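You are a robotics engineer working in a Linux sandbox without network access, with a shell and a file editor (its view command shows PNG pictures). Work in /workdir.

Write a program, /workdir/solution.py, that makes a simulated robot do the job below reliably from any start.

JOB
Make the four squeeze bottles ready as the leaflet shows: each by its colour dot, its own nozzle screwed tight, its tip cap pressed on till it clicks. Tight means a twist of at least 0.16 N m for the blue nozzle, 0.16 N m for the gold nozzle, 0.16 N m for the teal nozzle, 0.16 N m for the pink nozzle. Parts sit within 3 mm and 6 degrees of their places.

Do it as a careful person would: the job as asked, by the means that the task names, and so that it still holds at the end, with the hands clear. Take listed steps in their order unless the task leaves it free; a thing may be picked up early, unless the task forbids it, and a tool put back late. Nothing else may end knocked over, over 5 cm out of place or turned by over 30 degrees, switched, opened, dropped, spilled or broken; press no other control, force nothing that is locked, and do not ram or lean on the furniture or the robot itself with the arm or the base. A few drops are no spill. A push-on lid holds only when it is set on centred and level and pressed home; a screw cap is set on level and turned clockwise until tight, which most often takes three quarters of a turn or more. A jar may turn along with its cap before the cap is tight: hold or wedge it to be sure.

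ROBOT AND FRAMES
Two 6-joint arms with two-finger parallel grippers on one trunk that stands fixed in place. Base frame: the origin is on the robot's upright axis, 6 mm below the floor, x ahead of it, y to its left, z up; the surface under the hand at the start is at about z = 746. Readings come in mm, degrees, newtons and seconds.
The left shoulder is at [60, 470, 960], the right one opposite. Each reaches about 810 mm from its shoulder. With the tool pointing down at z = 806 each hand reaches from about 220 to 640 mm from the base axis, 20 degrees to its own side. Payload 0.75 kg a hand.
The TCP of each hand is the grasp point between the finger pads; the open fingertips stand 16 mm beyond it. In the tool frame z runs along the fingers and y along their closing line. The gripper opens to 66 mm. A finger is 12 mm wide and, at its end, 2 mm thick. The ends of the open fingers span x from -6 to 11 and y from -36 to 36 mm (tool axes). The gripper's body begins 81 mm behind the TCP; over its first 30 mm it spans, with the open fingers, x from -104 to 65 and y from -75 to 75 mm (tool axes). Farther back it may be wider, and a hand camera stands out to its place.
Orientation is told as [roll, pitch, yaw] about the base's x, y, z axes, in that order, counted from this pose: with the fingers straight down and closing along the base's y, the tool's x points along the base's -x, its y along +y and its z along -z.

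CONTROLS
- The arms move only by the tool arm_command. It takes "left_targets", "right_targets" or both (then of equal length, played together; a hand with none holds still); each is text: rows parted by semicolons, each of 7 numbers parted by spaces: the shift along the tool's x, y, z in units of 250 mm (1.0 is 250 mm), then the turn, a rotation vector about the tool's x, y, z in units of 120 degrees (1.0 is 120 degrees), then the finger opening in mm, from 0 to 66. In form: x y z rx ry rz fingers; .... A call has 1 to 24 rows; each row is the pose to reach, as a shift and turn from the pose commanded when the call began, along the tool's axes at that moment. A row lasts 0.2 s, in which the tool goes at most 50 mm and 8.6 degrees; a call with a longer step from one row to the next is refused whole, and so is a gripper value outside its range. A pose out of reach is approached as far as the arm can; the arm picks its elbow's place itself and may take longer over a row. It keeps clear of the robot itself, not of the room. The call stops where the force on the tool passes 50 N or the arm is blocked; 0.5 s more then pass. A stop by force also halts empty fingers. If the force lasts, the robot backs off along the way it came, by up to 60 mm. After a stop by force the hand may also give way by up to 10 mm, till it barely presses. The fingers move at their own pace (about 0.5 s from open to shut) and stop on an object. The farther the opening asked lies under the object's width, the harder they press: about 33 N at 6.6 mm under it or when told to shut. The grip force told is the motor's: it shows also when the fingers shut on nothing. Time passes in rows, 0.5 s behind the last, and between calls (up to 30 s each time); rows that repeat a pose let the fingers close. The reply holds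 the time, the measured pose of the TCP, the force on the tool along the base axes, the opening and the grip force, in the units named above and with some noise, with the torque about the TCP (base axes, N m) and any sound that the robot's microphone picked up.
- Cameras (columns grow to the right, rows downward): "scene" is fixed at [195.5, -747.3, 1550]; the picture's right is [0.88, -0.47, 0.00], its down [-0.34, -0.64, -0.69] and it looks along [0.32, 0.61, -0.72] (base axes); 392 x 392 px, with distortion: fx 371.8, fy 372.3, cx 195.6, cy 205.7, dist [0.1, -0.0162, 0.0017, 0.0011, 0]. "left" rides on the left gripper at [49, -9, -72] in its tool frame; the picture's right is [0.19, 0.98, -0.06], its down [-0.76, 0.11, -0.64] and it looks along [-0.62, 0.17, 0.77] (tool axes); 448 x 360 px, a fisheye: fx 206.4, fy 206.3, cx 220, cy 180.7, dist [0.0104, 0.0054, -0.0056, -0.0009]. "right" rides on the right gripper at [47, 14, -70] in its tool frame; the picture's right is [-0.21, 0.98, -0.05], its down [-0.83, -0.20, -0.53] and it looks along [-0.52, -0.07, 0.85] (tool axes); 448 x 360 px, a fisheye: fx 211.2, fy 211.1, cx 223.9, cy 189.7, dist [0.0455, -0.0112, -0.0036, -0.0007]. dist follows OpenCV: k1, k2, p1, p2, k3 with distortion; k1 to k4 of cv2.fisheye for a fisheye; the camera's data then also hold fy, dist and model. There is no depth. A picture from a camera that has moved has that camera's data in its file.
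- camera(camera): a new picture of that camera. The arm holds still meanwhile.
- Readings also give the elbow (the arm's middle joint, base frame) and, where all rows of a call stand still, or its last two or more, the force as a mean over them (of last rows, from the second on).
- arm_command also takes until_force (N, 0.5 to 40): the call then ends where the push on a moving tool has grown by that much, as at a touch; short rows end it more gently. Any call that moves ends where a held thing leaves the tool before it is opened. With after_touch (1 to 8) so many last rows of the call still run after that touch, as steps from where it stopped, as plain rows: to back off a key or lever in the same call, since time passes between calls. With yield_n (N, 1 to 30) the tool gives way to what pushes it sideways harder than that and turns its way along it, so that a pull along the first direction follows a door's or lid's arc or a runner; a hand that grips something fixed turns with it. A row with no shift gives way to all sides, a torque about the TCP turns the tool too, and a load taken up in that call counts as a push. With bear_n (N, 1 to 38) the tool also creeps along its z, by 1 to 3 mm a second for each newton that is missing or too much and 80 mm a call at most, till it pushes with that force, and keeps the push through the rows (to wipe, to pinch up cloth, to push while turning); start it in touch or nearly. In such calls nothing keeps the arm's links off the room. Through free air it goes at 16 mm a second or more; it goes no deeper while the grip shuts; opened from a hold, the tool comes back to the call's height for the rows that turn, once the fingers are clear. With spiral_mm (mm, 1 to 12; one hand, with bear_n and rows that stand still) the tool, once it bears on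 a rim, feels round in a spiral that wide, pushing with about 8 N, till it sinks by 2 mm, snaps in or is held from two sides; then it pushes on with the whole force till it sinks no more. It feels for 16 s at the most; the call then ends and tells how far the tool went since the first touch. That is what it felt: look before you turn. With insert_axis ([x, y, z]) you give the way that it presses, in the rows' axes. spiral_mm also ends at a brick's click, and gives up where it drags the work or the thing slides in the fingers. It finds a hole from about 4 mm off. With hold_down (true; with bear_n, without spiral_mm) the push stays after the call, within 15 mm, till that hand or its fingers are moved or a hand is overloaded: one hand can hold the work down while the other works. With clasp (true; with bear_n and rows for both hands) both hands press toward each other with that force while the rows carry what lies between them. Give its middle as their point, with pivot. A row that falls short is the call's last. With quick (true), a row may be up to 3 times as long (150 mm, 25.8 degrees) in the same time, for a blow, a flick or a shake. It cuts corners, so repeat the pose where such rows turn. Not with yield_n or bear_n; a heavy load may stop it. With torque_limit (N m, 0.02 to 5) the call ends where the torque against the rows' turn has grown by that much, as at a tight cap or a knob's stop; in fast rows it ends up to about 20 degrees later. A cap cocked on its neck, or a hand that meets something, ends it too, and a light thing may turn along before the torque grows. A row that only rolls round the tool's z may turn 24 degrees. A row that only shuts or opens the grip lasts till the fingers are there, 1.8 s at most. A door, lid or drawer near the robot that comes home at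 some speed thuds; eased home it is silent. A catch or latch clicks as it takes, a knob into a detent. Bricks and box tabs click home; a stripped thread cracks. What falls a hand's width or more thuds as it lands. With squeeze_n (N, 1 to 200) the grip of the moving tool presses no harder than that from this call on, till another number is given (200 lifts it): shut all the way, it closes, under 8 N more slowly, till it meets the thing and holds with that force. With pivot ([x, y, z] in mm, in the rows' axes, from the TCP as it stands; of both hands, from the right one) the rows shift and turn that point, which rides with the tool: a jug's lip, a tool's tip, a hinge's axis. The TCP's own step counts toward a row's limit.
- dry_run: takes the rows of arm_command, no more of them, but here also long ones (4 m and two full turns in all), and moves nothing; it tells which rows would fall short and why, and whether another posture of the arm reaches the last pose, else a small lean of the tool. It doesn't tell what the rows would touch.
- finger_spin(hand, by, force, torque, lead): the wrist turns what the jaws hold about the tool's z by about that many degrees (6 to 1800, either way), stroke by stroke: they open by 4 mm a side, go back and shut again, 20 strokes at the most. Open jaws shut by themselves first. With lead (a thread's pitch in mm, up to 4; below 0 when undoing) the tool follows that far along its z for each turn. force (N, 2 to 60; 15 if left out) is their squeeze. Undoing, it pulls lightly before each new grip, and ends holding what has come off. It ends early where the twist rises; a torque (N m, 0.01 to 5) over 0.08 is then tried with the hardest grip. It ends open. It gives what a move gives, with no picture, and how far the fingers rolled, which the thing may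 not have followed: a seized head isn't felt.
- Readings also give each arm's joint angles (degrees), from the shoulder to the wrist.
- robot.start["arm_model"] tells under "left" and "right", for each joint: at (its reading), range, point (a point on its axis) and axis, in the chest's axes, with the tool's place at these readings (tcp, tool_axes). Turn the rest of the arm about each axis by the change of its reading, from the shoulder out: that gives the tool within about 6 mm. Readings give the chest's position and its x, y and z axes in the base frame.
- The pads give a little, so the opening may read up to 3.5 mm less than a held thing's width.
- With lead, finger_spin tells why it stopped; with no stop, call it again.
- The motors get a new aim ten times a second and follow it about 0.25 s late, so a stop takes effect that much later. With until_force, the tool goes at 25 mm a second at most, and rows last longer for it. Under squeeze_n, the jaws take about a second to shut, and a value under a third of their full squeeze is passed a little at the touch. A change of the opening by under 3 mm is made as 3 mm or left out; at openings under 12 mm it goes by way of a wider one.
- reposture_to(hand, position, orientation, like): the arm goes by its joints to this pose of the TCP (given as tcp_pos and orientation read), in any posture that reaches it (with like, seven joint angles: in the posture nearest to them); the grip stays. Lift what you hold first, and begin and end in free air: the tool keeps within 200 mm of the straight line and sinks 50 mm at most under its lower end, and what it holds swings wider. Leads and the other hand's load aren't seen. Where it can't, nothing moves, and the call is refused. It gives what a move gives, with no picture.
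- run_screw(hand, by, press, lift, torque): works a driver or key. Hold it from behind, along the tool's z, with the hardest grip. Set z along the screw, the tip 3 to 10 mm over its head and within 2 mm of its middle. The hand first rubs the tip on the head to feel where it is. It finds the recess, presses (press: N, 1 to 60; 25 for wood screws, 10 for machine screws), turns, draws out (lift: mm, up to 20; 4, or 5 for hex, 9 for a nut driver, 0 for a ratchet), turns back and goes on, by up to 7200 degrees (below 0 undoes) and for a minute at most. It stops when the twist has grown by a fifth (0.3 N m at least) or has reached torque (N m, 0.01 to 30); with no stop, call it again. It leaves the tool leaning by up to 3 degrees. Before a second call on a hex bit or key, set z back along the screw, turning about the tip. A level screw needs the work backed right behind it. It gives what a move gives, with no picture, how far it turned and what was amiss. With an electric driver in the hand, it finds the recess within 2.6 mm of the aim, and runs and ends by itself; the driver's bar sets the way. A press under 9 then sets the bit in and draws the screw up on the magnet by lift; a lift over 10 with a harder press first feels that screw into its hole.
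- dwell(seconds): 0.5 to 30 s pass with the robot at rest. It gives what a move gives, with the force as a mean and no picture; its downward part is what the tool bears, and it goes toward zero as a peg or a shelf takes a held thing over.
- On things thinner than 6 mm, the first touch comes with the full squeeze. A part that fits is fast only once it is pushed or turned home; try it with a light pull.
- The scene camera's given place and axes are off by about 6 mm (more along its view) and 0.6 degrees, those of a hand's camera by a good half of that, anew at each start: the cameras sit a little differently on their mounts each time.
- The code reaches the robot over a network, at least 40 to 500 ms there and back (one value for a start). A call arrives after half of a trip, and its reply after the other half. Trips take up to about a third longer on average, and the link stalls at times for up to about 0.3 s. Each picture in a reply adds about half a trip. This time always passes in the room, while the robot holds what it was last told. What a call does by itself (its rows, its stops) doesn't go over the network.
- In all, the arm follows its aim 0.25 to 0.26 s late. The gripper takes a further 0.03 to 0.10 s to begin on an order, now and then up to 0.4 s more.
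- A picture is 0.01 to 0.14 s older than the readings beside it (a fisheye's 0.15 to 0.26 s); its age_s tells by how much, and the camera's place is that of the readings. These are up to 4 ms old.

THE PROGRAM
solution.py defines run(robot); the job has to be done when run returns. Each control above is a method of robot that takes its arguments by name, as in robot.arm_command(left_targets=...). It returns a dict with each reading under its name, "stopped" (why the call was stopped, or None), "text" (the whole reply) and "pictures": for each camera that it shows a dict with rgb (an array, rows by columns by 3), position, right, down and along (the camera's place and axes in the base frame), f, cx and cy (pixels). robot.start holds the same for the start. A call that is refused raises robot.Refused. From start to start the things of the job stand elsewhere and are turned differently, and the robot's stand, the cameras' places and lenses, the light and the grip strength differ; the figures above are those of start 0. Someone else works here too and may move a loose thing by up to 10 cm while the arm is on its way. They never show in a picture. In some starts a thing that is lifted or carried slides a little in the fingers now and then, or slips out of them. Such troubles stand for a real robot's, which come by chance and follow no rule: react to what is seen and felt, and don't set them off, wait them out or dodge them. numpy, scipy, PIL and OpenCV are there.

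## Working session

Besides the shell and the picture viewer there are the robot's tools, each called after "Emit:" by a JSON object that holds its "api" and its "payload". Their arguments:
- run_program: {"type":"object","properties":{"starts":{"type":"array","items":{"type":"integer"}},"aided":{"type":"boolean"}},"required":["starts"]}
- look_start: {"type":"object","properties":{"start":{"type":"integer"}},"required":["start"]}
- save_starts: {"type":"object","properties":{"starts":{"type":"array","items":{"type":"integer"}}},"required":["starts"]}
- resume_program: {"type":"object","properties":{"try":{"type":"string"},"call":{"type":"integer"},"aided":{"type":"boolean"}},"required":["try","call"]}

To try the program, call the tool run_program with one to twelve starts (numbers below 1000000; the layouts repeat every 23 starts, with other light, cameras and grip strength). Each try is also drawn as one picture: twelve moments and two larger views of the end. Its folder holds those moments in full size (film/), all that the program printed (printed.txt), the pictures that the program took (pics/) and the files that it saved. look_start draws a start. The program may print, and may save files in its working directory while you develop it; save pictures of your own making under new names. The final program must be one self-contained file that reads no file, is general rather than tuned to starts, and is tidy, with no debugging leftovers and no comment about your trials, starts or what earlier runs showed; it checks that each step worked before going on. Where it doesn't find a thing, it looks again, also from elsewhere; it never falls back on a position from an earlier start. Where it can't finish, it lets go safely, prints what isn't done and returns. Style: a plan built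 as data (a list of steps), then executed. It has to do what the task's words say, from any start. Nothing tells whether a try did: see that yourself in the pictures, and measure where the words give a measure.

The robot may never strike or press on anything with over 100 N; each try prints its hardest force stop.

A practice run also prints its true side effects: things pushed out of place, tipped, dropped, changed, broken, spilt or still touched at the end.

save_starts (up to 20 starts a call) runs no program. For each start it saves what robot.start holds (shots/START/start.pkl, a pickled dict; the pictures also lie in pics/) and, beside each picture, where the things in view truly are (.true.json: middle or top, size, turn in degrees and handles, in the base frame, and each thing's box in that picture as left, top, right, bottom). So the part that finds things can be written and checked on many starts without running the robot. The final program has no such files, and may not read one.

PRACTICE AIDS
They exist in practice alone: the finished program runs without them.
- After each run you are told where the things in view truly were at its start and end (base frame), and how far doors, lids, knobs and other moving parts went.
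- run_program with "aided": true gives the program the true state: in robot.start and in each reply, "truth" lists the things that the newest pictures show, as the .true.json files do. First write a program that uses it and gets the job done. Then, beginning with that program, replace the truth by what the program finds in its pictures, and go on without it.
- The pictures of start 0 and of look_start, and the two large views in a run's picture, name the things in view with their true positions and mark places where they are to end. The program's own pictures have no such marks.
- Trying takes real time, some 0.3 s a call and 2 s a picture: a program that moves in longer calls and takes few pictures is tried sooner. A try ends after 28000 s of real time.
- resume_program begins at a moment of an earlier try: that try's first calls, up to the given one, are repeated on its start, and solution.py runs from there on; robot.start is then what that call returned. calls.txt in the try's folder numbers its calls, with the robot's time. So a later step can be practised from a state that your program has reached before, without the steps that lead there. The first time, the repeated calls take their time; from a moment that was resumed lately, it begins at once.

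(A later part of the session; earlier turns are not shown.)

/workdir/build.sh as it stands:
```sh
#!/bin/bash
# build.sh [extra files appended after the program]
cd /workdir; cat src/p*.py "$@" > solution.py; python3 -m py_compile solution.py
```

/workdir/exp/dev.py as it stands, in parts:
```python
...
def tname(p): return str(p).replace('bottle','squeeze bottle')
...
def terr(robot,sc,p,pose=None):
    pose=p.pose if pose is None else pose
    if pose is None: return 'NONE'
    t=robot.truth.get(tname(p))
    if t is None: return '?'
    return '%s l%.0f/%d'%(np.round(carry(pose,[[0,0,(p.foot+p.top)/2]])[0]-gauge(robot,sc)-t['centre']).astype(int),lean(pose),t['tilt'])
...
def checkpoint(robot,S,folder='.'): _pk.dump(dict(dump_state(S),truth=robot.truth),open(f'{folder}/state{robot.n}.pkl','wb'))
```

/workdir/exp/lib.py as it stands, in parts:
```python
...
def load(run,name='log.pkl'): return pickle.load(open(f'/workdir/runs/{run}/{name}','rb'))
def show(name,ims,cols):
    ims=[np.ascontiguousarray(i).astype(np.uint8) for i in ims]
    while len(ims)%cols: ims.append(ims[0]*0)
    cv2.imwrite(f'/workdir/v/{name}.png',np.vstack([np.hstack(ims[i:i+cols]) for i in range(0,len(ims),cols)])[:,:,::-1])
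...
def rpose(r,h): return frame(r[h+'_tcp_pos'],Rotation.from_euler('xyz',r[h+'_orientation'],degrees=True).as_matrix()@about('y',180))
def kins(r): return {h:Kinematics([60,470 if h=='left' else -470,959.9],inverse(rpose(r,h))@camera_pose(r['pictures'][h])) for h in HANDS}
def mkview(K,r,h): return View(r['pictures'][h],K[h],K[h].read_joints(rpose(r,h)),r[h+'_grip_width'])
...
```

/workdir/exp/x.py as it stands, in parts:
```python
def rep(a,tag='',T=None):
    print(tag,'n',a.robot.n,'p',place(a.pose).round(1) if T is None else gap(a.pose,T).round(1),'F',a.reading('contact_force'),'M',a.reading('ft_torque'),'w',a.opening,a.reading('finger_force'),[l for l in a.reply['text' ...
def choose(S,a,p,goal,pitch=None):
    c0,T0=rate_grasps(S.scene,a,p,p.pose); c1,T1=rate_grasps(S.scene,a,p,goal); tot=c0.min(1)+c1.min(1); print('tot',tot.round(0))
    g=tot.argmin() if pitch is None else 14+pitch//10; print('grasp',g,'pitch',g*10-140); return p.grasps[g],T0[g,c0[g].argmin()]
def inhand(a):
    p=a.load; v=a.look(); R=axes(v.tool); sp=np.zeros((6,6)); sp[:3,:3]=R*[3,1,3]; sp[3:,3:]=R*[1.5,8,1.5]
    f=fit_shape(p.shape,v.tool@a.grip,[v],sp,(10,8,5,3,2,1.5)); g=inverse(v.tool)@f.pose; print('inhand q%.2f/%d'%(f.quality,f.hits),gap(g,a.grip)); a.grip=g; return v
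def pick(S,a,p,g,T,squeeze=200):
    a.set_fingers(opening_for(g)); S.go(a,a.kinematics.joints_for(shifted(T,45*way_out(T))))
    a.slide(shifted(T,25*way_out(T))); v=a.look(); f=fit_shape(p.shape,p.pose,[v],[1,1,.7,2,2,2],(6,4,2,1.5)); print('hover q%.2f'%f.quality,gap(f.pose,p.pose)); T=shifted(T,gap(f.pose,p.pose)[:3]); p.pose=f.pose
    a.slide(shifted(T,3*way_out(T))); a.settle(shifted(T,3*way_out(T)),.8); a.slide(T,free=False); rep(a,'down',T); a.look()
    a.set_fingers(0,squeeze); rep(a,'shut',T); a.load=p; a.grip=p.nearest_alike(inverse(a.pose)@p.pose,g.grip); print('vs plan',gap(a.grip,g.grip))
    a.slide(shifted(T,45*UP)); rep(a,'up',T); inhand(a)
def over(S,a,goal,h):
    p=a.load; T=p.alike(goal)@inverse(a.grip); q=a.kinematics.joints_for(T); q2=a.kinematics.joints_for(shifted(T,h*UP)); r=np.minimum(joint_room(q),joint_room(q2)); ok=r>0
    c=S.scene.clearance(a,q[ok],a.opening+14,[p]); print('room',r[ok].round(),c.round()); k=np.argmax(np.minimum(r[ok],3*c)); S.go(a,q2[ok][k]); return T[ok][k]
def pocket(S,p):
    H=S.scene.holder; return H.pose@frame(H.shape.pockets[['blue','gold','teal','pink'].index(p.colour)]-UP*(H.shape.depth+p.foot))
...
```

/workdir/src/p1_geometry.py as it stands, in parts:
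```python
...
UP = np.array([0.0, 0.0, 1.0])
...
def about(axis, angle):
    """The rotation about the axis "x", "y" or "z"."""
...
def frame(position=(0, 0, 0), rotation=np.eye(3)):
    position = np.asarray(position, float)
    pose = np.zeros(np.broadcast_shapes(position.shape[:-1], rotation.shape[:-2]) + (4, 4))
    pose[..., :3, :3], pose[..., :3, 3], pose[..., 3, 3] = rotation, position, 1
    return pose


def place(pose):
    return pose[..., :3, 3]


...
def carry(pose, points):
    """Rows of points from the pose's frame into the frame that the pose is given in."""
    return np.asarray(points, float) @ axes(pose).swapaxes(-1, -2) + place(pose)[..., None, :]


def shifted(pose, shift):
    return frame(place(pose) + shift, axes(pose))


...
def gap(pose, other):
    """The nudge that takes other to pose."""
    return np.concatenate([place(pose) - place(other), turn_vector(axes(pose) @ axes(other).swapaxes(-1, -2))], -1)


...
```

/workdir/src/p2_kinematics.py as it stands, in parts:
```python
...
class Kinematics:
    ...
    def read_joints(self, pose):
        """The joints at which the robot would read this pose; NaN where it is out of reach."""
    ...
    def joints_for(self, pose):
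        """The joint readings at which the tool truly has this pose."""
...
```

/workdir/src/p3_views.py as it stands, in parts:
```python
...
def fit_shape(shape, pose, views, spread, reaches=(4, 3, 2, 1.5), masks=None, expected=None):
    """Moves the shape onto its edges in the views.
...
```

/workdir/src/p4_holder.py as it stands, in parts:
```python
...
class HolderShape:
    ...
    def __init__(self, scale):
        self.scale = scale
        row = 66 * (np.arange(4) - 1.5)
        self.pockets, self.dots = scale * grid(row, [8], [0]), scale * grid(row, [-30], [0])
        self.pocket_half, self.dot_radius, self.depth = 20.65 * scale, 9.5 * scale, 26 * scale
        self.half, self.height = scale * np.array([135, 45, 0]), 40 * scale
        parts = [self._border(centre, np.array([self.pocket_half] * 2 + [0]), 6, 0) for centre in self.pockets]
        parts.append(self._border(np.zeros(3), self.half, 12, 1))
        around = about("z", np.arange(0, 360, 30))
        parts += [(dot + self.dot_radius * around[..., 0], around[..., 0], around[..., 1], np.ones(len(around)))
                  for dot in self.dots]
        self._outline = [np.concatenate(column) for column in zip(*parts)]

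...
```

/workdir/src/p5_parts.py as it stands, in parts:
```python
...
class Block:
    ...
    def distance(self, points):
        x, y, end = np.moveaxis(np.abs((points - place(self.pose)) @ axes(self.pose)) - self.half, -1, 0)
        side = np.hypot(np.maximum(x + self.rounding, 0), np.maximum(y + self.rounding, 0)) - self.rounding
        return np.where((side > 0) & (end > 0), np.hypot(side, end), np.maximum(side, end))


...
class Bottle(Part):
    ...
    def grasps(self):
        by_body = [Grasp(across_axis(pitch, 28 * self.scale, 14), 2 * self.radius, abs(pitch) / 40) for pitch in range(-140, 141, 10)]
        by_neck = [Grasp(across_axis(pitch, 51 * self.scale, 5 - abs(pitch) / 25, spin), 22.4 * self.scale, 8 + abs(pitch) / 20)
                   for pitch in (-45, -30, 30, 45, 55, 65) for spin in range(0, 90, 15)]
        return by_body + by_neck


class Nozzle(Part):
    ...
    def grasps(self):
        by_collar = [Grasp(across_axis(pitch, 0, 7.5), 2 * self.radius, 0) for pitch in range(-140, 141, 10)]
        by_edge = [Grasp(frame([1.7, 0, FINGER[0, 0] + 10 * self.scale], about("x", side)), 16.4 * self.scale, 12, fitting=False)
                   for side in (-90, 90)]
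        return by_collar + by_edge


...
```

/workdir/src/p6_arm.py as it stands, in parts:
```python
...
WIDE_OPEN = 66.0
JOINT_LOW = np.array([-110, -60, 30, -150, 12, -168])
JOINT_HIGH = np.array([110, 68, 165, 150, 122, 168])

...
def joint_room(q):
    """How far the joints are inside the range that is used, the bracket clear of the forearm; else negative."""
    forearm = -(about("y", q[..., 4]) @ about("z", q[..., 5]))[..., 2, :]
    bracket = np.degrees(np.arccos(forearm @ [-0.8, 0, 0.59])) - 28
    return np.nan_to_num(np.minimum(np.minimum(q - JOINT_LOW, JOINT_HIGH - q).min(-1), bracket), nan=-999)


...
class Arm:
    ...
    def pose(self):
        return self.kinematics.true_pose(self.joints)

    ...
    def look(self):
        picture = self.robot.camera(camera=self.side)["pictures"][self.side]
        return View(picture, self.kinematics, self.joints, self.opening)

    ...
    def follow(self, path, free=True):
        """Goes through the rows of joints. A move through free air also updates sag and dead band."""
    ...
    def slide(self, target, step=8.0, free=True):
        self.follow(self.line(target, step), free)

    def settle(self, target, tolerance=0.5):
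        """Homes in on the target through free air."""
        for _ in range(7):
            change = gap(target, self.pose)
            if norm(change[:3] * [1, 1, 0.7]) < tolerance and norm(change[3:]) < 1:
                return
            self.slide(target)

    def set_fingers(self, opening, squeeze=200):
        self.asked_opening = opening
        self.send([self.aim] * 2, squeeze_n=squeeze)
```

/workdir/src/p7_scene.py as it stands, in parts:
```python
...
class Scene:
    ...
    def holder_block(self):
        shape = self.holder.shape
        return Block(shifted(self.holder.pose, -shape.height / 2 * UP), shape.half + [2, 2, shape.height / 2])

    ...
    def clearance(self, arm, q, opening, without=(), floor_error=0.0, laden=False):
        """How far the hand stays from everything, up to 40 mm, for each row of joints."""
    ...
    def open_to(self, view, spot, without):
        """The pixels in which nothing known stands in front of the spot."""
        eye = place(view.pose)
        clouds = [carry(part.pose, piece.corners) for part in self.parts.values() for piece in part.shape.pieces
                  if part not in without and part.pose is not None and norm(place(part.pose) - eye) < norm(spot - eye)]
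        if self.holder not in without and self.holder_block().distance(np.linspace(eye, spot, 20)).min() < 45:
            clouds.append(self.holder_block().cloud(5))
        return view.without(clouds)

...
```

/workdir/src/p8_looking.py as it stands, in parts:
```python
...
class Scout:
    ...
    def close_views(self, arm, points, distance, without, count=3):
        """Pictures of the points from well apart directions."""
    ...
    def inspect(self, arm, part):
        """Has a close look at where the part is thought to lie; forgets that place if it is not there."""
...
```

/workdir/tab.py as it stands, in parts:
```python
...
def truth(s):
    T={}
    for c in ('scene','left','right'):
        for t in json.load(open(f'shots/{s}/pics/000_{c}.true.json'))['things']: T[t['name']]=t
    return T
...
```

Emit:
{"api": "resume_program", "payload": {"try": "013_start5", "call": 123, "aided": true}}

```text
start 5: the program ran to its end; ended at 351 s after 54 calls; force stops 0; side effects: none; picture: runs/014_start5/film.png
truly, at the start (base frame, mm): squeeze bottle holder middle [467.0, -100.0, 769.0], turned -93.0 degrees; blue squeeze bottle middle [509.0, 341.0, 807.0], turned -178.0 degrees; gold squeeze bottle middle [608.0, 135.0, 807.0], turned 152.0 degrees; teal squeeze bottle middle [407.0, 131.0, 797.0], turned -53.0 degrees; pink squeeze bottle middle [549.0, 200.0, 807.0], turned 22.0 degrees; blue nozzle middle [462.0, -557.0, 773.0], turned 78.0 degrees; gold nozzle middle [437.0, -435.0, 773.0], turned 49.0 degrees; teal nozzle middle [508.0, -457.0, 773.0], turned -179.0 degrees; pink nozzle middle [543.0, -369.0, 773.0], turned 131.0 degrees; blue tip cap middle [257.0, -300.0, 755.0], turned 39.0 degrees; gold tip cap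 middle [297.0, -454.0, 765.0], turned 66.0 degrees; teal tip cap middle [334.0, -327.0, 765.0], turned -98.0 degrees; pink tip cap middle [341.0, -457.0, 765.0], turned 34.0 degrees; nozzle board middle [428.0, -430.0, 754.0], turned -103.0 degrees; bottle board middle [576.0, 216.0, 754.0], turned -118.0 degrees
truly, at the end (base frame, mm): squeeze bottle holder middle [467.0, -100.0, 769.0], turned -93.0 degrees; blue squeeze bottle middle [509.0, 341.0, 807.0], turned -178.0 degrees; gold squeeze bottle middle [608.0, 135.0, 807.0], turned 152.0 degrees; teal squeeze bottle middle [474.0, -133.0, 809.0], turned -3.0 degrees; pink squeeze bottle middle [549.0, 200.0, 807.0], turned 22.0 degrees; blue nozzle middle [462.0, -557.0, 773.0], turned 78.0 degrees; gold nozzle middle [437.0, -435.0, 773.0], turned 49.0 degrees; teal nozzle middle [508.0, -457.0, 773.0], turned -179.0 degrees; pink nozzle middle [543.0, -369.0, 773.0], turned 131.0 degrees; blue tip cap middle [257.0, -300.0, 755.0], turned 39.0 degrees; gold tip cap middle [297.0, -454.0, 765.0], turned 66.0 degrees; teal tip cap middle [334.0, -327.0, 765.0], turned -98.0 degrees; pink tip cap middle [341.0, -457.0, 765.0], turned 34.0 degrees; bottle rack leaflet middle [754.0, -173.0, 882.0], turned -104.0 degrees; nozzle board middle [428.0, -430.0, 754.0], turned -103.0 degrees; bottle board middle [576.0, 216.0, 754.0], turned -118.0 degrees
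[] 
vs plan [-3.94  0.85  1.55  1.56  1.29  0.16]
up n 151 p [-0.5 -0.3 42.2  0.1  0.3 -0.2] F [ 2.8  6.4 -7.1] M [ 0.12 -0.03  0.15] w 38.4 16.2 [] 
inhand q0.78/83 [ 0.35  0.13 -0.95 -0.8  -0.81 -1.66]
room [32. 30.] [32. 32.]
inhand q0.70/72 [ 0.34  0.29  0.5  -0.09  0.61 -0.29]
hover n 163 p [ 0.2  0.3 30.4  0.1  0.1 -0.1] F [-1.  -1.4  2.1] M [-0.01 -0.03  0.17] w 38.4 16.0 [] 
inhand q0.69/71 [ 0.02 -0.02  0.23  0.04  0.16 -0.03]
24 n 165 p [ 0.1  0.1 24.5 -0.1 -0.1  0.1] F [2.  1.  3.1] M [0.02 0.1  0.25] w 38.4 16.1 [] 
20 n 166 p [ 0.2  0.1 20.4 -0.1  0.1  0.1] F [0.2 0.2 2.3] M [0.06 0.11 0.18] w 38.4 16.2 [] 
12 n 167 p [ 0.7  0.3 11.9 -0.2  0.   0. ] F [ 0.8 -0.1  2.1] M [0.02 0.1  0.21] w 38.4 15.6 [] 
4 n 168 p [ 0.5  0.1  5.4  0.  -0.2 -0. ] F [2.9 0.  3.1] M [-0.01  0.08  0.22] w 38.4 15.8 [] 
0 n 169 p [ 0.9 -0.   0.7  0.  -0.1 -0.2] F [-0.9 -0.6  1.5] M [0.06 0.09 0.2 ] w 38.4 15.7 [] 
-3 n 170 p [ 0.6  1.  -0.9  0.3 -0.2 -0.2] F [-3.2 -1.3  3.7] M [-0.02 -0.05 -0.08] w 38.4 15.2 [] 
-6 n 171 p [ 0.7  1.1 -1.   0.4 -0.5  0.1] F [-4.6 -3.4  7.1] M [-0.01  0.09  0.16] w 38.4 15.8 [] 
-9 n 172 p [ 2.1  1.1 -1.1  0.7 -0.7 -0.2] F [-10.5  -6.4  11.4] M [-0.16 -0.12 -0.08] w 38.4 15.8 [] 
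inhand q0.72/76 [-0.79 -0.45 -1.64  0.01 -2.09  0.63]
{'name': 'teal squeeze bottle', 'centre': [474.0, -132.0, 809.0], 'size': [40.0, 40.0, 97.0], 'yaw': -4.0, 'tilt': 1, 'foot_top_z': [761.0, 858.0]} {'name': 'squeeze bottle holder', 'centre': [467.0, -100.0, 769.0], 'size': [277.0, 99.0, 40.0], 'yaw': -93.0, 'tilt': 0, 'foot_top_z': [749.0, 788.0]}
t: 346.6
left_tcp_pos: [329.8, 469.8, 1022.7]
left_orientation: [-0.2, -0.7, -0.4]
left_contact_force: [3.1, -0.6, 0.5]
left_ft_torque: [0.05, 0.12, -0.04]
left_grip_width: 66.0
left_finger_force: 0.0
left_joint angles: [-0.1, -16.7, 0.0, 114.8, 0.2, 81.3, -0.6]
left_elbow: [30.8, 470.0, 1264.0]
right_tcp_pos: [482.6, -136.4, 837.6]
right_orientation: [-0.6, 52.3, -97.1]
right_contact_force: [-10.5, -6.4, 11.4]
right_ft_torque: [-0.16, -0.12, -0.08]
right_grip_width: 38.4
right_finger_force: 15.8
right_joint angles: [23.6, 36.2, 0.0, 97.5, 76.2, 44.9, 62.9]
right_elbow: [265.8, -380.0, 1167.1]
right joints allow a turn about the tool's z of: [110.0, -230.0]
chest position: [-0.1, 0.0, 960.0]
chest axes: [[1.0, 0.0, 0.0002], [0.0, 1.0, 0.0], [-0.0002, 0.0, 1.0]]
{'name': 'teal squeeze bottle', 'centre': [474.0, -133.0, 809.0], 'size': [40.0, 40.0, 97.0], 'yaw': -3.0, 'tilt': 0, 'foot_top_z': [761.0, 858.0]}
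n 177
```

```bash
cd /workdir && head -8 runs/014_start5/printed.txt; cat > exp/pv.py <<'E'
from lib import *
# pv.py run first last [scale] [cols]: montage of the pictures between these calls
L=load(sys.argv[1]); a,b=int(sys.argv[2]),int(sys.argv[3]); k=float(sys.argv[4]) if len(sys.argv)>4 else .8; ims=[]
for tag,r in L[1:]:
    if a<=r['n']<=b:
        h=list(r['pictures'])[0]; im=cv2.resize(np.asarray(r['pictures'][h]['rgb'],np.uint8),(int(448*k),int(360*k)),interpolation=cv2.INTER_AREA if k<1 else cv2.INTER_CUBIC)
        cv2.putText(im,f"{r['n']} {h[0]} {tag}",(2,12),0,.45,(255,255,0),1); ims.append(im)
show('a',ims,min(len(ims),int(sys.argv[5]) if len(sys.argv)>5 else 4))
E
cd exp; python3 pv.py 014_start5 135 177
```

```text
[1 0 0] l1/0
tot [inf inf inf inf inf inf inf inf 14. 14. 14. inf inf inf inf inf inf inf 14. 14. 14. 15. 17. inf inf inf inf inf inf 31. 33. 32. 32. 33. 32. inf inf inf inf inf inf inf inf inf inf inf inf 31. 33.
 32. 32. 32. 32. 32. 33. 33. 33. inf inf 33. 34. 34. 35. inf 39.]
grasp 9 pitch -50
hover q0.78 [ 0.03  1.28 -0.75  2.17 -0.43  1.09]
down n 148 p [ 0.2 -0.2  2.4  0.1 -0.1  0. ] F [ -5.9 -11.1   3.3] M [-0.13  0.07 -0.19] w 52.9 0.0 [] 
shut n 150 p [ 0.5  1.2  4.   0.5 -0.  -0. ] F [-2.9 -6.2  1.6] M [-0.05  0.1  -0.04] w 38.6 11.8 [] 
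vs plan [-3.94  0.85  1.55  1.56  1.29  0.16]
```

View /workdir/v/a.png

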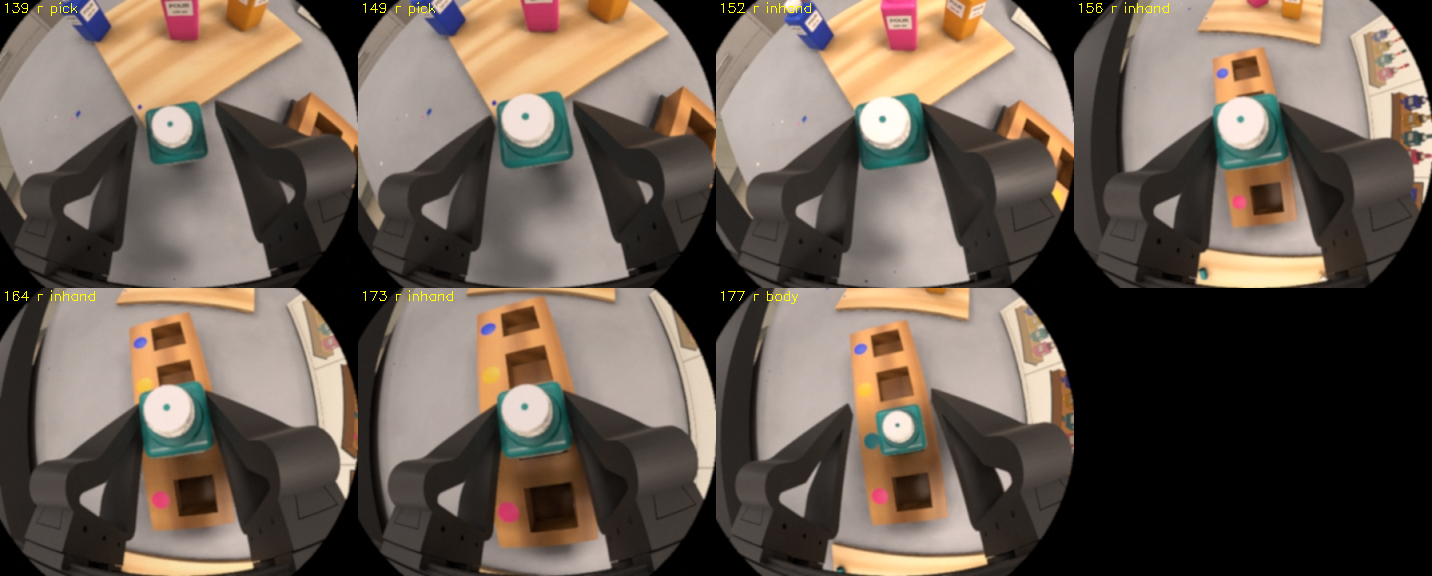

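```bash
cd /workdir && sed -i 's/9.5 \* scale, 26 \* scale/9.5 * scale, 28 * scale/' src/p4_holder.py && cat >> exp/x.py <<'E'
def refit(S,a,p,count=2):
    V=S.close_views(a,carry(p.pose,p.shape.pieces[-1].corners[::4]),125,[p],count); f=fit_shape(p.shape,p.pose,V,[2,2,2,3,3,3],(6,4,2,1.5),[S.scene.open_to(v,place(p.pose),[p]) for v in V]); print('refit',p,'q%.2f'%f.quality,gap(f.pose,p.pose)); p.pose=f.pose
def tr(robot,*ps):
    for p in ps: t=robot.truth[tname(p)]; print('  truth',p,t['centre'],t['yaw'],t['tilt'],t['foot_top_z'],{k:v for k,v in t.items() if k not in('name','centre','size','yaw','tilt','foot_top_z','box')})
E
cat > exp/e3.py <<'E'
FROM=('014_start5',177)
def body(robot,S,sc):
    a=S.arms[1]; b=sc.parts[Bottle,'teal']; a.load=None; b.pose=pocket(S,b); a.set_fingers(66); refit(S,a,b)
    p=sc.parts[Nozzle,'teal']; S.inspect(a,p); print(terr(robot,sc,p))
    goal=frame(carry(b.pose,[[0,0,54]])[0]); g,T=choose(S,a,p,goal,40); pick(S,a,p,g,T)
    T=over(S,a,goal,50); inhand(a); a.slide(shifted(T,20*UP)); a.settle(shifted(T,16*UP)); rep(a,'hover',T); inhand(a); tr(robot,b,p); checkpoint(robot,S)
    for h in (12,9,6,3,0,-3): a.slide(shifted(T,h*UP),4,False); rep(a,h,T)
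    inhand(a); tr(robot,b,p)
E
./build.sh exp/dev.py exp/x.py exp/e3.py; tail -2 runs/014_start5/calls.txt | cut -c1-150
```

```text
176 351.1 s arm_command
177 351.3 s camera
```

Emit:
{"api": "resume_program", "payload": {"try": "014_start5", "call": 177, "aided": true}}

```text
start 5: the program crashed; ended at 391 s after 18 calls; force stops 0; side effects: none; picture: runs/015_start5/film.png
truly, at the start (base frame, mm): squeeze bottle holder middle [467.0, -100.0, 769.0], turned -93.0 degrees; blue squeeze bottle middle [509.0, 341.0, 807.0], turned -178.0 degrees; gold squeeze bottle middle [608.0, 135.0, 807.0], turned 152.0 degrees; teal squeeze bottle middle [407.0, 131.0, 797.0], turned -53.0 degrees; pink squeeze bottle middle [549.0, 200.0, 807.0], turned 22.0 degrees; blue nozzle middle [462.0, -557.0, 773.0], turned 78.0 degrees; gold nozzle middle [437.0, -435.0, 773.0], turned 49.0 degrees; teal nozzle middle [508.0, -457.0, 773.0], turned -179.0 degrees; pink nozzle middle [543.0, -369.0, 773.0], turned 131.0 degrees; blue tip cap middle [257.0, -300.0, 755.0], turned 39.0 degrees; gold tip cap middle [297.0, -454.0, 765.0], turned 66.0 degrees; teal tip cap middle [334.0, -327.0, 765.0], turned -98.0 degrees; pink tip cap middle [341.0, -457.0, 765.0], turned 34.0 degrees; nozzle board middle [428.0, -430.0, 754.0], turned -103.0 degrees; bottle board middle [576.0, 216.0, 754.0], turned -118.0 degrees
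truly, at the end (base frame, mm): squeeze bottle holder middle [467.0, -100.0, 769.0], turned -93.0 degrees; blue squeeze bottle middle [509.0, 341.0, 807.0], turned -178.0 degrees; gold squeeze bottle middle [608.0, 135.0, 807.0], turned 152.0 degrees; teal squeeze bottle middle [474.0, -133.0, 809.0], turned -3.0 degrees; pink squeeze bottle middle [549.0, 200.0, 807.0], turned 22.0 degrees; blue nozzle middle [462.0, -557.0, 773.0], turned 78.0 degrees; gold nozzle middle [437.0, -435.0, 773.0], turned 49.0 degrees; teal nozzle middle [508.0, -457.0, 773.0], turned -179.0 degrees; pink nozzle middle [543.0, -369.0, 773.0], turned 131.0 degrees; blue tip cap middle [257.0, -300.0, 755.0], turned 39.0 degrees; gold tip cap middle [297.0, -454.0, 765.0], turned 66.0 degrees; teal tip cap middle [334.0, -327.0, 765.0], turned -98.0 degrees; pink tip cap middle [341.0, -457.0, 765.0], turned 34.0 degrees; nozzle board middle [428.0, -430.0, 754.0], turned -103.0 degrees; bottle rack leaflet middle [754.0, -173.0, 882.0], turned -104.0 degrees; bottle board middle [576.0, 216.0, 754.0], turned -118.0 degrees
refit teal bottle q0.00 [0. 0. 0. 0. 0. 0.]
[1 0 2] l90/90
tot [inf inf inf inf inf inf 12. 12. 17. 20. inf inf inf inf inf inf inf inf inf 18. 17. 12. 15. inf inf inf inf inf inf inf inf]
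grasp 18 pitch 40
n 195
Traceback (most recent call last):
  File "solution.py", line 1278, in run
    try: body(robot,S,S.scene)
         ~~~~^^^^^^^^^^^^^^^^^
  File "solution.py", line 1288, in body
    goal=frame(carry(b.pose,[[0,0,54]])[0]); g,T=choose(S,a,p,goal,40); pick(S,a,p,g,T)
                                                                        ~~~~^^^^^^^^^^^
  File "solution.py", line 1267, in pick
    a.slide(shifted(T,25*way_out(T))); v=a.look(); f=fit_shape(p.shape,p.pose,[v],[1,1,.7,2,2,2],(6,4,2,1.5)); print('hover q%.2f'%f.quality,gap(f.pose,p.pose)); T=shifted(T,gap(f.pose,p.pose)[:3]); p.pose=f.pose
    ~~~~~~~^^^^^^^^^^^^^^^^^^^^^^^^^^
  File "solution.py", line 873, in slide
    self.follow(self.line(target, step), free)
                ~~~~~~~~~^^^^^^^^^^^^^^
  File "solution.py", line 869, in line
    raise Setback(f"the {self.side} arm cannot reach there")
<run_path>.Setback: the right arm cannot reach there
```

```bash
cd /workdir/exp && python3 -c "
from lib import *
M=load('015_start5','moves.pkl'); K=kins(load('015_start5')[0][1])['right']
for n,k,kw,r in M[-4:]: print(n,k,len(kw.get('right_targets','').split(';')),r['right_tcp_pos'],r['right_joint angles'],K.read_joints(rpose(r,'right')),joint_room(K.read_joints(rpose(r,'right'))))
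"
```

```text
192 arm_command 2 [499.7, -497.8, 841.1] [-5.0, 17.3, 0.0, 114.8, 6.6, 27.1, 36.4] [ -4.96  17.35 114.8    6.56  26.93  36.46] 14.929351527177438
193 arm_command 24 [500.2, -566.6, 837.2] [-2.0, 19.3, 0.0, 122.3, -79.9, 24.5, 17.5] [ -2.01  19.21 122.3  -79.7   24.37  17.29] 12.369369077844855
194 arm_command 24 [516.8, -468.6, 822.0] [1.0, 21.5, 0.0, 130.8, -174.6, 21.8, -2.8] [   1.06   21.5   130.75 -174.52   21.81   -2.84] -24.517546214011958
195 arm_command 2 [516.7, -468.2, 821.9] [1.0, 21.5, 0.0, 130.8, -175.2, 21.8, -2.7] [   0.97   21.51  130.78 -175.4    21.83   -2.47] -25.40136684493865
```

```bash
cd /workdir && sed -i 's/30, -150, 12, -168/30, -168, 12, -168/; s/165, 150, 122, 168/165, 168, 122, 168/' src/p6_arm.py && python3 - <<'E'
s=open('src/p7_scene.py').read()
s=s.replace("if self.holder not in without and self.holder_block().distance(np.linspace(eye, spot, 20)).min() < 45:","if self.holder_block().distance(np.linspace(eye, spot, 20)).argmin() < 19:")
open('src/p7_scene.py','w').write(s)
E
sed -i 's/goal,40)/goal,50)/' exp/e3.py; ./build.sh exp/dev.py exp/x.py exp/e3.py
```

```text
(no output)
```

Emit:
{"api": "resume_program", "payload": {"try": "014_start5", "call": 177, "aided": true}}

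```text
start 5: the program ran to its end; ended at 420 s after 40 calls; force stops 0; side effects: sq nozzle teal is still touched; picture: runs/016_start5/film.png
truly, at the start (base frame, mm): squeeze bottle holder middle [467.0, -100.0, 769.0], turned -93.0 degrees; blue squeeze bottle middle [509.0, 341.0, 807.0], turned -178.0 degrees; gold squeeze bottle middle [608.0, 135.0, 807.0], turned 152.0 degrees; teal squeeze bottle middle [407.0, 131.0, 797.0], turned -53.0 degrees; pink squeeze bottle middle [549.0, 200.0, 807.0], turned 22.0 degrees; blue nozzle middle [462.0, -557.0, 773.0], turned 78.0 degrees; gold nozzle middle [437.0, -435.0, 773.0], turned 49.0 degrees; teal nozzle middle [508.0, -457.0, 773.0], turned -179.0 degrees; pink nozzle middle [543.0, -369.0, 773.0], turned 131.0 degrees; blue tip cap middle [257.0, -300.0, 755.0], turned 39.0 degrees; gold tip cap middle [297.0, -454.0, 765.0], turned 66.0 degrees; teal tip cap middle [334.0, -327.0, 765.0], turned -98.0 degrees; pink tip cap middle [341.0, -457.0, 765.0], turned 34.0 degrees; nozzle board middle [428.0, -430.0, 754.0], turned -103.0 degrees; bottle board middle [576.0, 216.0, 754.0], turned -118.0 degrees
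truly, at the end (base frame, mm): squeeze bottle holder middle [468.0, -99.0, 769.0], turned -93.0 degrees; blue squeeze bottle middle [509.0, 341.0, 807.0], turned -178.0 degrees; gold squeeze bottle middle [608.0, 135.0, 807.0], turned 152.0 degrees; teal squeeze bottle middle [475.0, -131.0, 809.0], turned -3.0 degrees; pink squeeze bottle middle [549.0, 200.0, 807.0], turned 22.0 degrees; blue nozzle middle [465.0, -557.0, 773.0], turned -12.0 degrees; gold nozzle middle [434.0, -433.0, 773.0], turned 139.0 degrees; teal nozzle middle [476.0, -131.0, 872.0], turned -100.0 degrees; pink nozzle middle [545.0, -368.0, 773.0], turned 41.0 degrees; blue tip cap middle [257.0, -300.0, 755.0], turned 39.0 degrees; gold tip cap middle [296.0, -453.0, 765.0], turned 145.0 degrees; teal tip cap middle [333.0, -327.0, 765.0], turned 180.0 degrees; pink tip cap middle [341.0, -456.0, 765.0], turned 113.0 degrees; bottle rack leaflet middle [754.0, -173.0, 882.0], turned -104.0 degrees; nozzle board middle [428.0, -430.0, 754.0], turned -103.0 degrees; bottle board middle [576.0, 216.0, 754.0], turned -118.0 degrees
refit teal bottle q0.58 [ 1.02 -2.14 -0.76 -4.01  0.09  0.09]
[1 0 2] l89/90
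tot [inf inf inf inf inf inf 12. 12. 16. inf inf inf inf inf inf inf inf inf inf 18. 17. 12. 15. inf inf inf inf inf inf inf inf]
grasp 19 pitch 50
hover q0.76 [-0.07  0.26 -0.46  0.21 -0.73  1.3 ]
down n 199 p [ 0.2  0.4 -0.   0.2  0.  -0. ] F [-0.8 -0.6  4.3] M [0.19 0.18 0.03] w 43.0 0.0 [] 
shut n 201 p [-0.1 -0.4 -0.8  0.1  0.  -0.1] F [-3.6 -0.7  2.7] M [-0.03  0.    0.04] w 27.6 32.6 [] 
vs plan [ 0.63 -0.24 -0.62  0.79  0.98 -0.94]
up n 202 p [ 0.5  0.3 47.4  0.  -0.3  0.1] F [ 2.4  0.9 -5.7] M [-0.18 -0.06 -0.05] w 27.6 33.0 [] 
inhand q0.60/44 [-0.19  0.4  -0.41 -0.22 -0.65  0.36]
room [27. 17.  8.  2. 12. 21. 31. 33. 29. 25. 19. 13.  5.  9. 16. 22. 27. 31. 35.] [4. 4. 4. 4. 5. 5. 5. 5. 5. 5. 5. 5. 5. 4. 4. 4. 4. 4. 4.]
inhand q0.29/22 [-0.3   1.11  0.13 -1.2  -0.95  1.45]
hover n 209 p [ 0.3  0.4 15.9  0.1 -0.1 -0.1] F [ 9.3  4.8 -4.3] M [-0.15 -0.12 -0.1 ] w 27.6 33.1 [] 
inhand q0.24/19 [-2.16 -0.86  4.95  1.86 -6.32 -1.69]
  truth teal bottle [474.0, -133.0, 809.0] -3.0 0 [761.0, 858.0] {}
  truth teal nozzle [475.0, -131.0, 882.0] -100.0 1 [860.0, 904.0] {}
12 n 211 p [-0.8  0.3 12.4  0.2 -0.2  0.4] F [2.3 2.  3.6] M [-0.03  0.08  0.15] w 27.6 33.4 [] 
9 n 212 p [-0.1  0.1  9.3  0.2  0.1 -0.1] F [ 1.5 -0.1  4. ] M [0.02 0.07 0.22] w 27.6 33.2 [] 
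6 n 213 p [ 0.5  0.3  7.1  0.4 -0.4  0.1] F [-1.3 -0.8  2. ] M [-0.13 -0.01 -0.01] w 27.6 32.7 [] 
3 n 214 p [ 0.2  0.3  6.   0.3 -0.3  0.1] F [-3.7 -2.5  4.6] M [ 0.05 -0.09  0.08] w 27.6 32.9 [] 
0 n 215 p [ 0.7  0.2  5.8  0.6 -0.2 -0. ] F [-7.7 -6.  10.4] M [-0.34  0.07 -0.06] w 27.6 32.9 [] 
-3 n 216 p [ 1.1  0.8  5.7  0.8 -0.5 -0.1] F [-0.9 -2.8 10.9] M [-0.09  0.29  0.27] w 27.6 33.3 [] 
inhand q0.30/22 [ 1.11 -0.77 -2.74 -0.22  6.37  0.19]
  truth teal bottle [475.0, -131.0, 809.0] -3.0 1 [761.0, 858.0] {}
  truth teal nozzle [476.0, -131.0, 872.0] -100.0 1 [850.0, 894.0] {}
n 217
```

```bash
cd /workdir/exp; python3 pv.py 016_start5 178 217 .8
```

```text
(no output)
```

View /workdir/v/a.png

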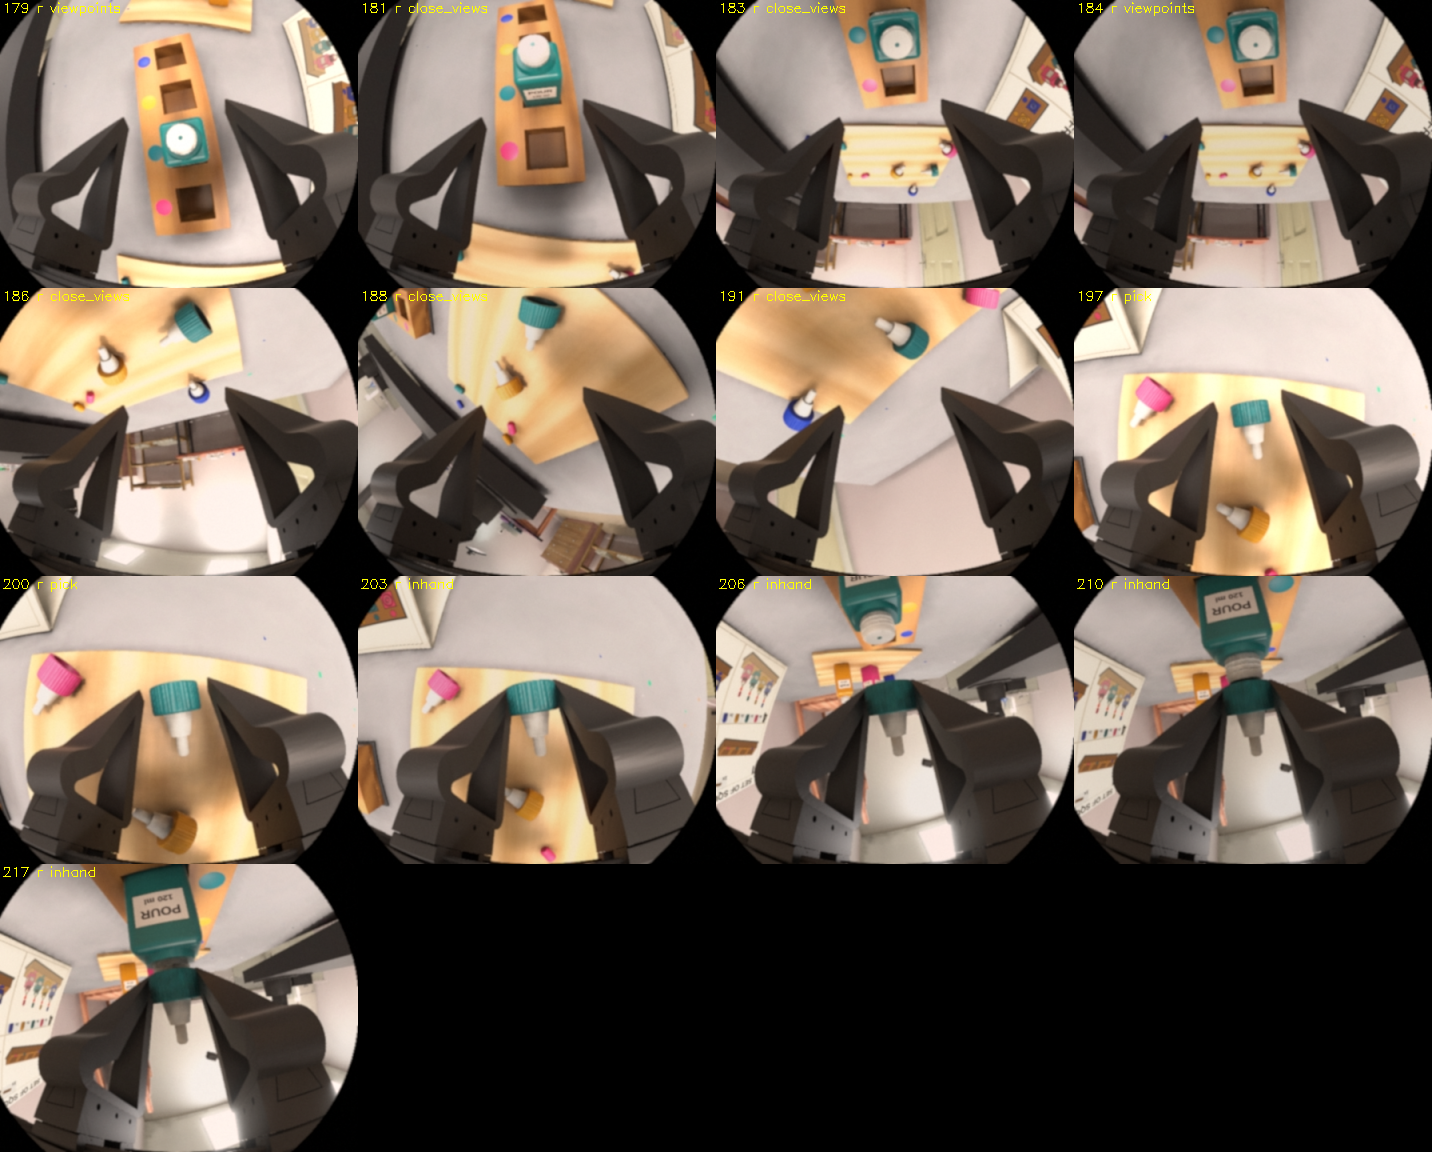

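```bash
cd /workdir && cat >> exp/x.py <<'E'
def arc(T,c,angles): return frame(c,about('z',angles))@frame(-c)@T
def span(S,a,p,T,c,sign):
    ang=sign*np.arange(0,200,2.); q=a.kinematics.joints_for(arc(T,c,ang)); ok=(joint_room(q)>2)&np.r_[True,np.abs(np.diff(q,axis=0)).max(1)<15]; n=np.argmin(np.r_[ok,False])
    ok=S.scene.clearance(a,q[:n],44,[p])>1; n=np.argmin(np.r_[ok,False]); return ang[max(n-1,0)]
E
cat > exp/e3.py <<'E'
FROM=('016_start5',217)
def body(robot,S,sc):
    a=S.arms[1]; b=sc.parts[Bottle,'teal']; p=sc.parts[Nozzle,'teal']; H=type('H',(),{'__str__':lambda s:'bottle holder'})()
    T=shifted(a.pose,[-1,-.7,0]); c=place(T@p.grasps[19].grip); lo,hi=span(S,a,p,T,c,-1),span(S,a,p,T,c,1); print(lo,hi); now=0
    for k in range(5):
        z=a.pose[2,3]-T[2,3]
        while now>lo+1:
            nxt=max(now-45,lo); P=shifted(arc(T,c,np.linspace(now,nxt,16)[1:]),(z-2)*UP); a.follow(a.kinematics.joints_for(P),False); now=nxt; rep(a,now,arc(T,c,now))
        z=a.pose[2,3]-T[2,3]; a.slide(a.pose,free=False); a.set_fingers(44); a.look(); print([(t['centre'],t['yaw'],t['tilt']) for t in (robot.truth[tname(x)] for x in (p,H))]); checkpoint(robot,S)
        P=shifted(arc(T,c,np.linspace(now,hi,int((hi-now)/3))[1:]),z*UP); a.follow(a.kinematics.joints_for(P)); now=hi; a.settle(P[-1],.8); a.set_fingers(0,20)
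E
./build.sh exp/dev.py exp/x.py exp/e3.py
```

```text
(no output)
```

Emit:
{"api": "resume_program", "payload": {"try": "016_start5", "call": 217, "aided": true}}

```text
start 5: the program ran to its end; ended at 545 s after 60 calls; force stops 0; side effects: sq nozzle teal is still touched; picture: runs/017_start5/film.png
truly, at the start (base frame, mm): squeeze bottle holder middle [467.0, -100.0, 769.0], turned -93.0 degrees; blue squeeze bottle middle [509.0, 341.0, 807.0], turned -178.0 degrees; gold squeeze bottle middle [608.0, 135.0, 807.0], turned 152.0 degrees; teal squeeze bottle middle [407.0, 131.0, 797.0], turned -53.0 degrees; pink squeeze bottle middle [549.0, 200.0, 807.0], turned 22.0 degrees; blue nozzle middle [462.0, -557.0, 773.0], turned 78.0 degrees; gold nozzle middle [437.0, -435.0, 773.0], turned 49.0 degrees; teal nozzle middle [508.0, -457.0, 773.0], turned -179.0 degrees; pink nozzle middle [543.0, -369.0, 773.0], turned 131.0 degrees; blue tip cap middle [257.0, -300.0, 755.0], turned 39.0 degrees; gold tip cap middle [297.0, -454.0, 765.0], turned 66.0 degrees; teal tip cap middle [334.0, -327.0, 765.0], turned -98.0 degrees; pink tip cap middle [341.0, -457.0, 765.0], turned 34.0 degrees; nozzle board middle [428.0, -430.0, 754.0], turned -103.0 degrees; bottle board middle [576.0, 216.0, 754.0], turned -118.0 degrees
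truly, at the end (base frame, mm): squeeze bottle holder middle [467.0, -100.0, 769.0], turned -94.0 degrees; blue squeeze bottle middle [509.0, 341.0, 807.0], turned -178.0 degrees; gold squeeze bottle middle [608.0, 135.0, 807.0], turned 152.0 degrees; teal squeeze bottle middle [474.0, -132.0, 810.0], turned -4.0 degrees; pink squeeze bottle middle [549.0, 200.0, 807.0], turned 22.0 degrees; blue nozzle middle [465.0, -557.0, 773.0], turned -12.0 degrees; gold nozzle middle [434.0, -433.0, 773.0], turned 139.0 degrees; teal nozzle middle [475.0, -130.0, 869.0], turned -144.0 degrees; pink nozzle middle [545.0, -368.0, 773.0], turned 41.0 degrees; blue tip cap middle [257.0, -300.0, 755.0], turned 39.0 degrees; gold tip cap middle [296.0, -453.0, 765.0], turned 145.0 degrees; teal tip cap middle [333.0, -327.0, 765.0], turned 180.0 degrees; pink tip cap middle [341.0, -456.0, 765.0], turned 113.0 degrees; bottle rack leaflet middle [754.0, -173.0, 882.0], turned -104.0 degrees; nozzle board middle [428.0, -430.0, 754.0], turned -103.0 degrees; bottle board middle [576.0, 216.0, 754.0], turned -118.0 degrees
-40.0 52.0
-40.0 n 218 p [ 0.4 -0.4  0.2 -0.1 -0.3  0.2] F [ 8.5  4.8 -5.2] M [ 0.3  -0.25  0.19] w 27.6 32.5 [] 
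[([474.0, -132.0, 871.0], -140.0, 0), ([468.0, -99.0, 769.0], -93.0, 0)]
7.0 n 232 p [-0.8  0.8  0.3  0.1 -0.3  0. ] F [11.2  4.4 -0.7] M [0.03 0.18 0.19] w 27.6 18.8 [] 
-38.0 n 233 p [-0.5 -0.1  1.3 -0.1 -0.6  0.1] F [9.4 6.4 0. ] M [0.12 0.02 0.09] w 27.6 18.7 [] 
-40.0 n 234 p [ 0.2 -0.3  0.1 -0.1 -0.4  0. ] F [6.8 3.5 0.5] M [0.11 0.06 0.21] w 27.6 19.0 [] 
[([474.0, -132.0, 871.0], 128.0, 0), ([468.0, -99.0, 769.0], -93.0, 0)]
7.0 n 248 p [-0.6 -0.7 -0.6 -0.  -0.6  0.4] F [14.2  4.5 -5.5] M [ 0.11 -0.1   0.23] w 27.6 18.2 [] 
-38.0 n 249 p [-0.  -2.  -0.2  0.1 -0.6  0.3] F [11.1  5.3 -6.5] M [ 0.18 -0.21  0.18] w 27.6 18.0 [] 
-40.0 n 250 p [ 0.1 -1.6 -1.1 -0.2 -0.2  0.1] F [ 4.5  0.5 -2.3] M [ 0.21 -0.3   0.18] w 27.6 17.8 [] 
[([473.0, -132.0, 870.0], 37.0, 0), ([468.0, -99.0, 769.0], -93.0, 0)]
7.0 n 257 p [-0.7 -1.1 -2.6  0.  -0.8  0.2] F [13.5  5.3 -6.2] M [ 0.12 -0.1   0.21] w 27.6 19.4 [] 
-38.0 n 258 p [-0.4 -2.3 -1.6 -0.5 -0.5  0.1] F [11.2  5.7 -7.9] M [ 0.21 -0.22  0.17] w 27.6 19.1 [] 
-40.0 n 259 p [ 0.  -1.8 -1.7 -0.4 -0.5  0.1] F [ 4.7  1.8 -2.7] M [0.08 0.06 0.22] w 27.6 18.4 [] 
[([473.0, -133.0, 869.0], -54.0, 0), ([467.0, -99.0, 769.0], -94.0, 0)]
7.0 n 267 p [-1.3 -1.  -1.3  0.1 -0.7  0.6] F [13.4  5.3  0.6] M [ 0.13 -0.07  0.2 ] w 27.8 18.9 [] 
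-38.0 n 268 p [-1.1 -2.4  0.2 -0.3 -0.6  0.3] F [ 9.8  6.  -0.4] M [ 0.19 -0.19  0.19] w 27.6 18.9 [] 
-40.0 n 269 p [-0.6 -1.9 -0.8 -0.4 -0.2  0.2] F [4.9 1.7 0.1] M [ 0.13 -0.03  0.16] w 27.6 17.8 [] 
[([472.0, -133.0, 868.0], -145.0, 0), ([467.0, -100.0, 769.0], -94.0, 0)]
n 277
```

```bash
cd /workdir && cat > exp/e3.py <<'E'
FROM=('017_start5',277)
def body(robot,S,sc):
    a=S.arms[1]; b=sc.parts[Bottle,'teal']; p=sc.parts[Nozzle,'teal']; H=type('H',(),{'__str__':lambda s:'bottle holder'})()
    T=a.pose; c=place(T@p.grasps[19].grip); lo,hi=-90,0; print(lo,hi); now=0
    for k in range(4):
        z=a.pose[2,3]-T[2,3]
        while now>lo+1:
            nxt=max(now-30,lo); P=shifted(arc(T,c,np.linspace(now,nxt,11)[1:]),(z-2)*UP); a.follow(a.kinematics.joints_for(P),False); now=nxt; rep(a,now,arc(T,c,now))
        z=a.pose[2,3]-T[2,3]; a.slide(a.pose,free=False); a.set_fingers(44); a.look(); print([(t['centre'],t['yaw'],t['tilt']) for t in (robot.truth[tname(x)] for x in (p,b,H))]); checkpoint(robot,S)
        P=shifted(arc(T,c,np.linspace(now,hi,int((hi-now)/3))[1:]),z*UP); a.follow(a.kinematics.joints_for(P)); now=hi; a.settle(P[-1],.8); a.set_fingers(0,12)
E
./build.sh exp/dev.py exp/x.py exp/e3.py
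```

```text
(no output)
```

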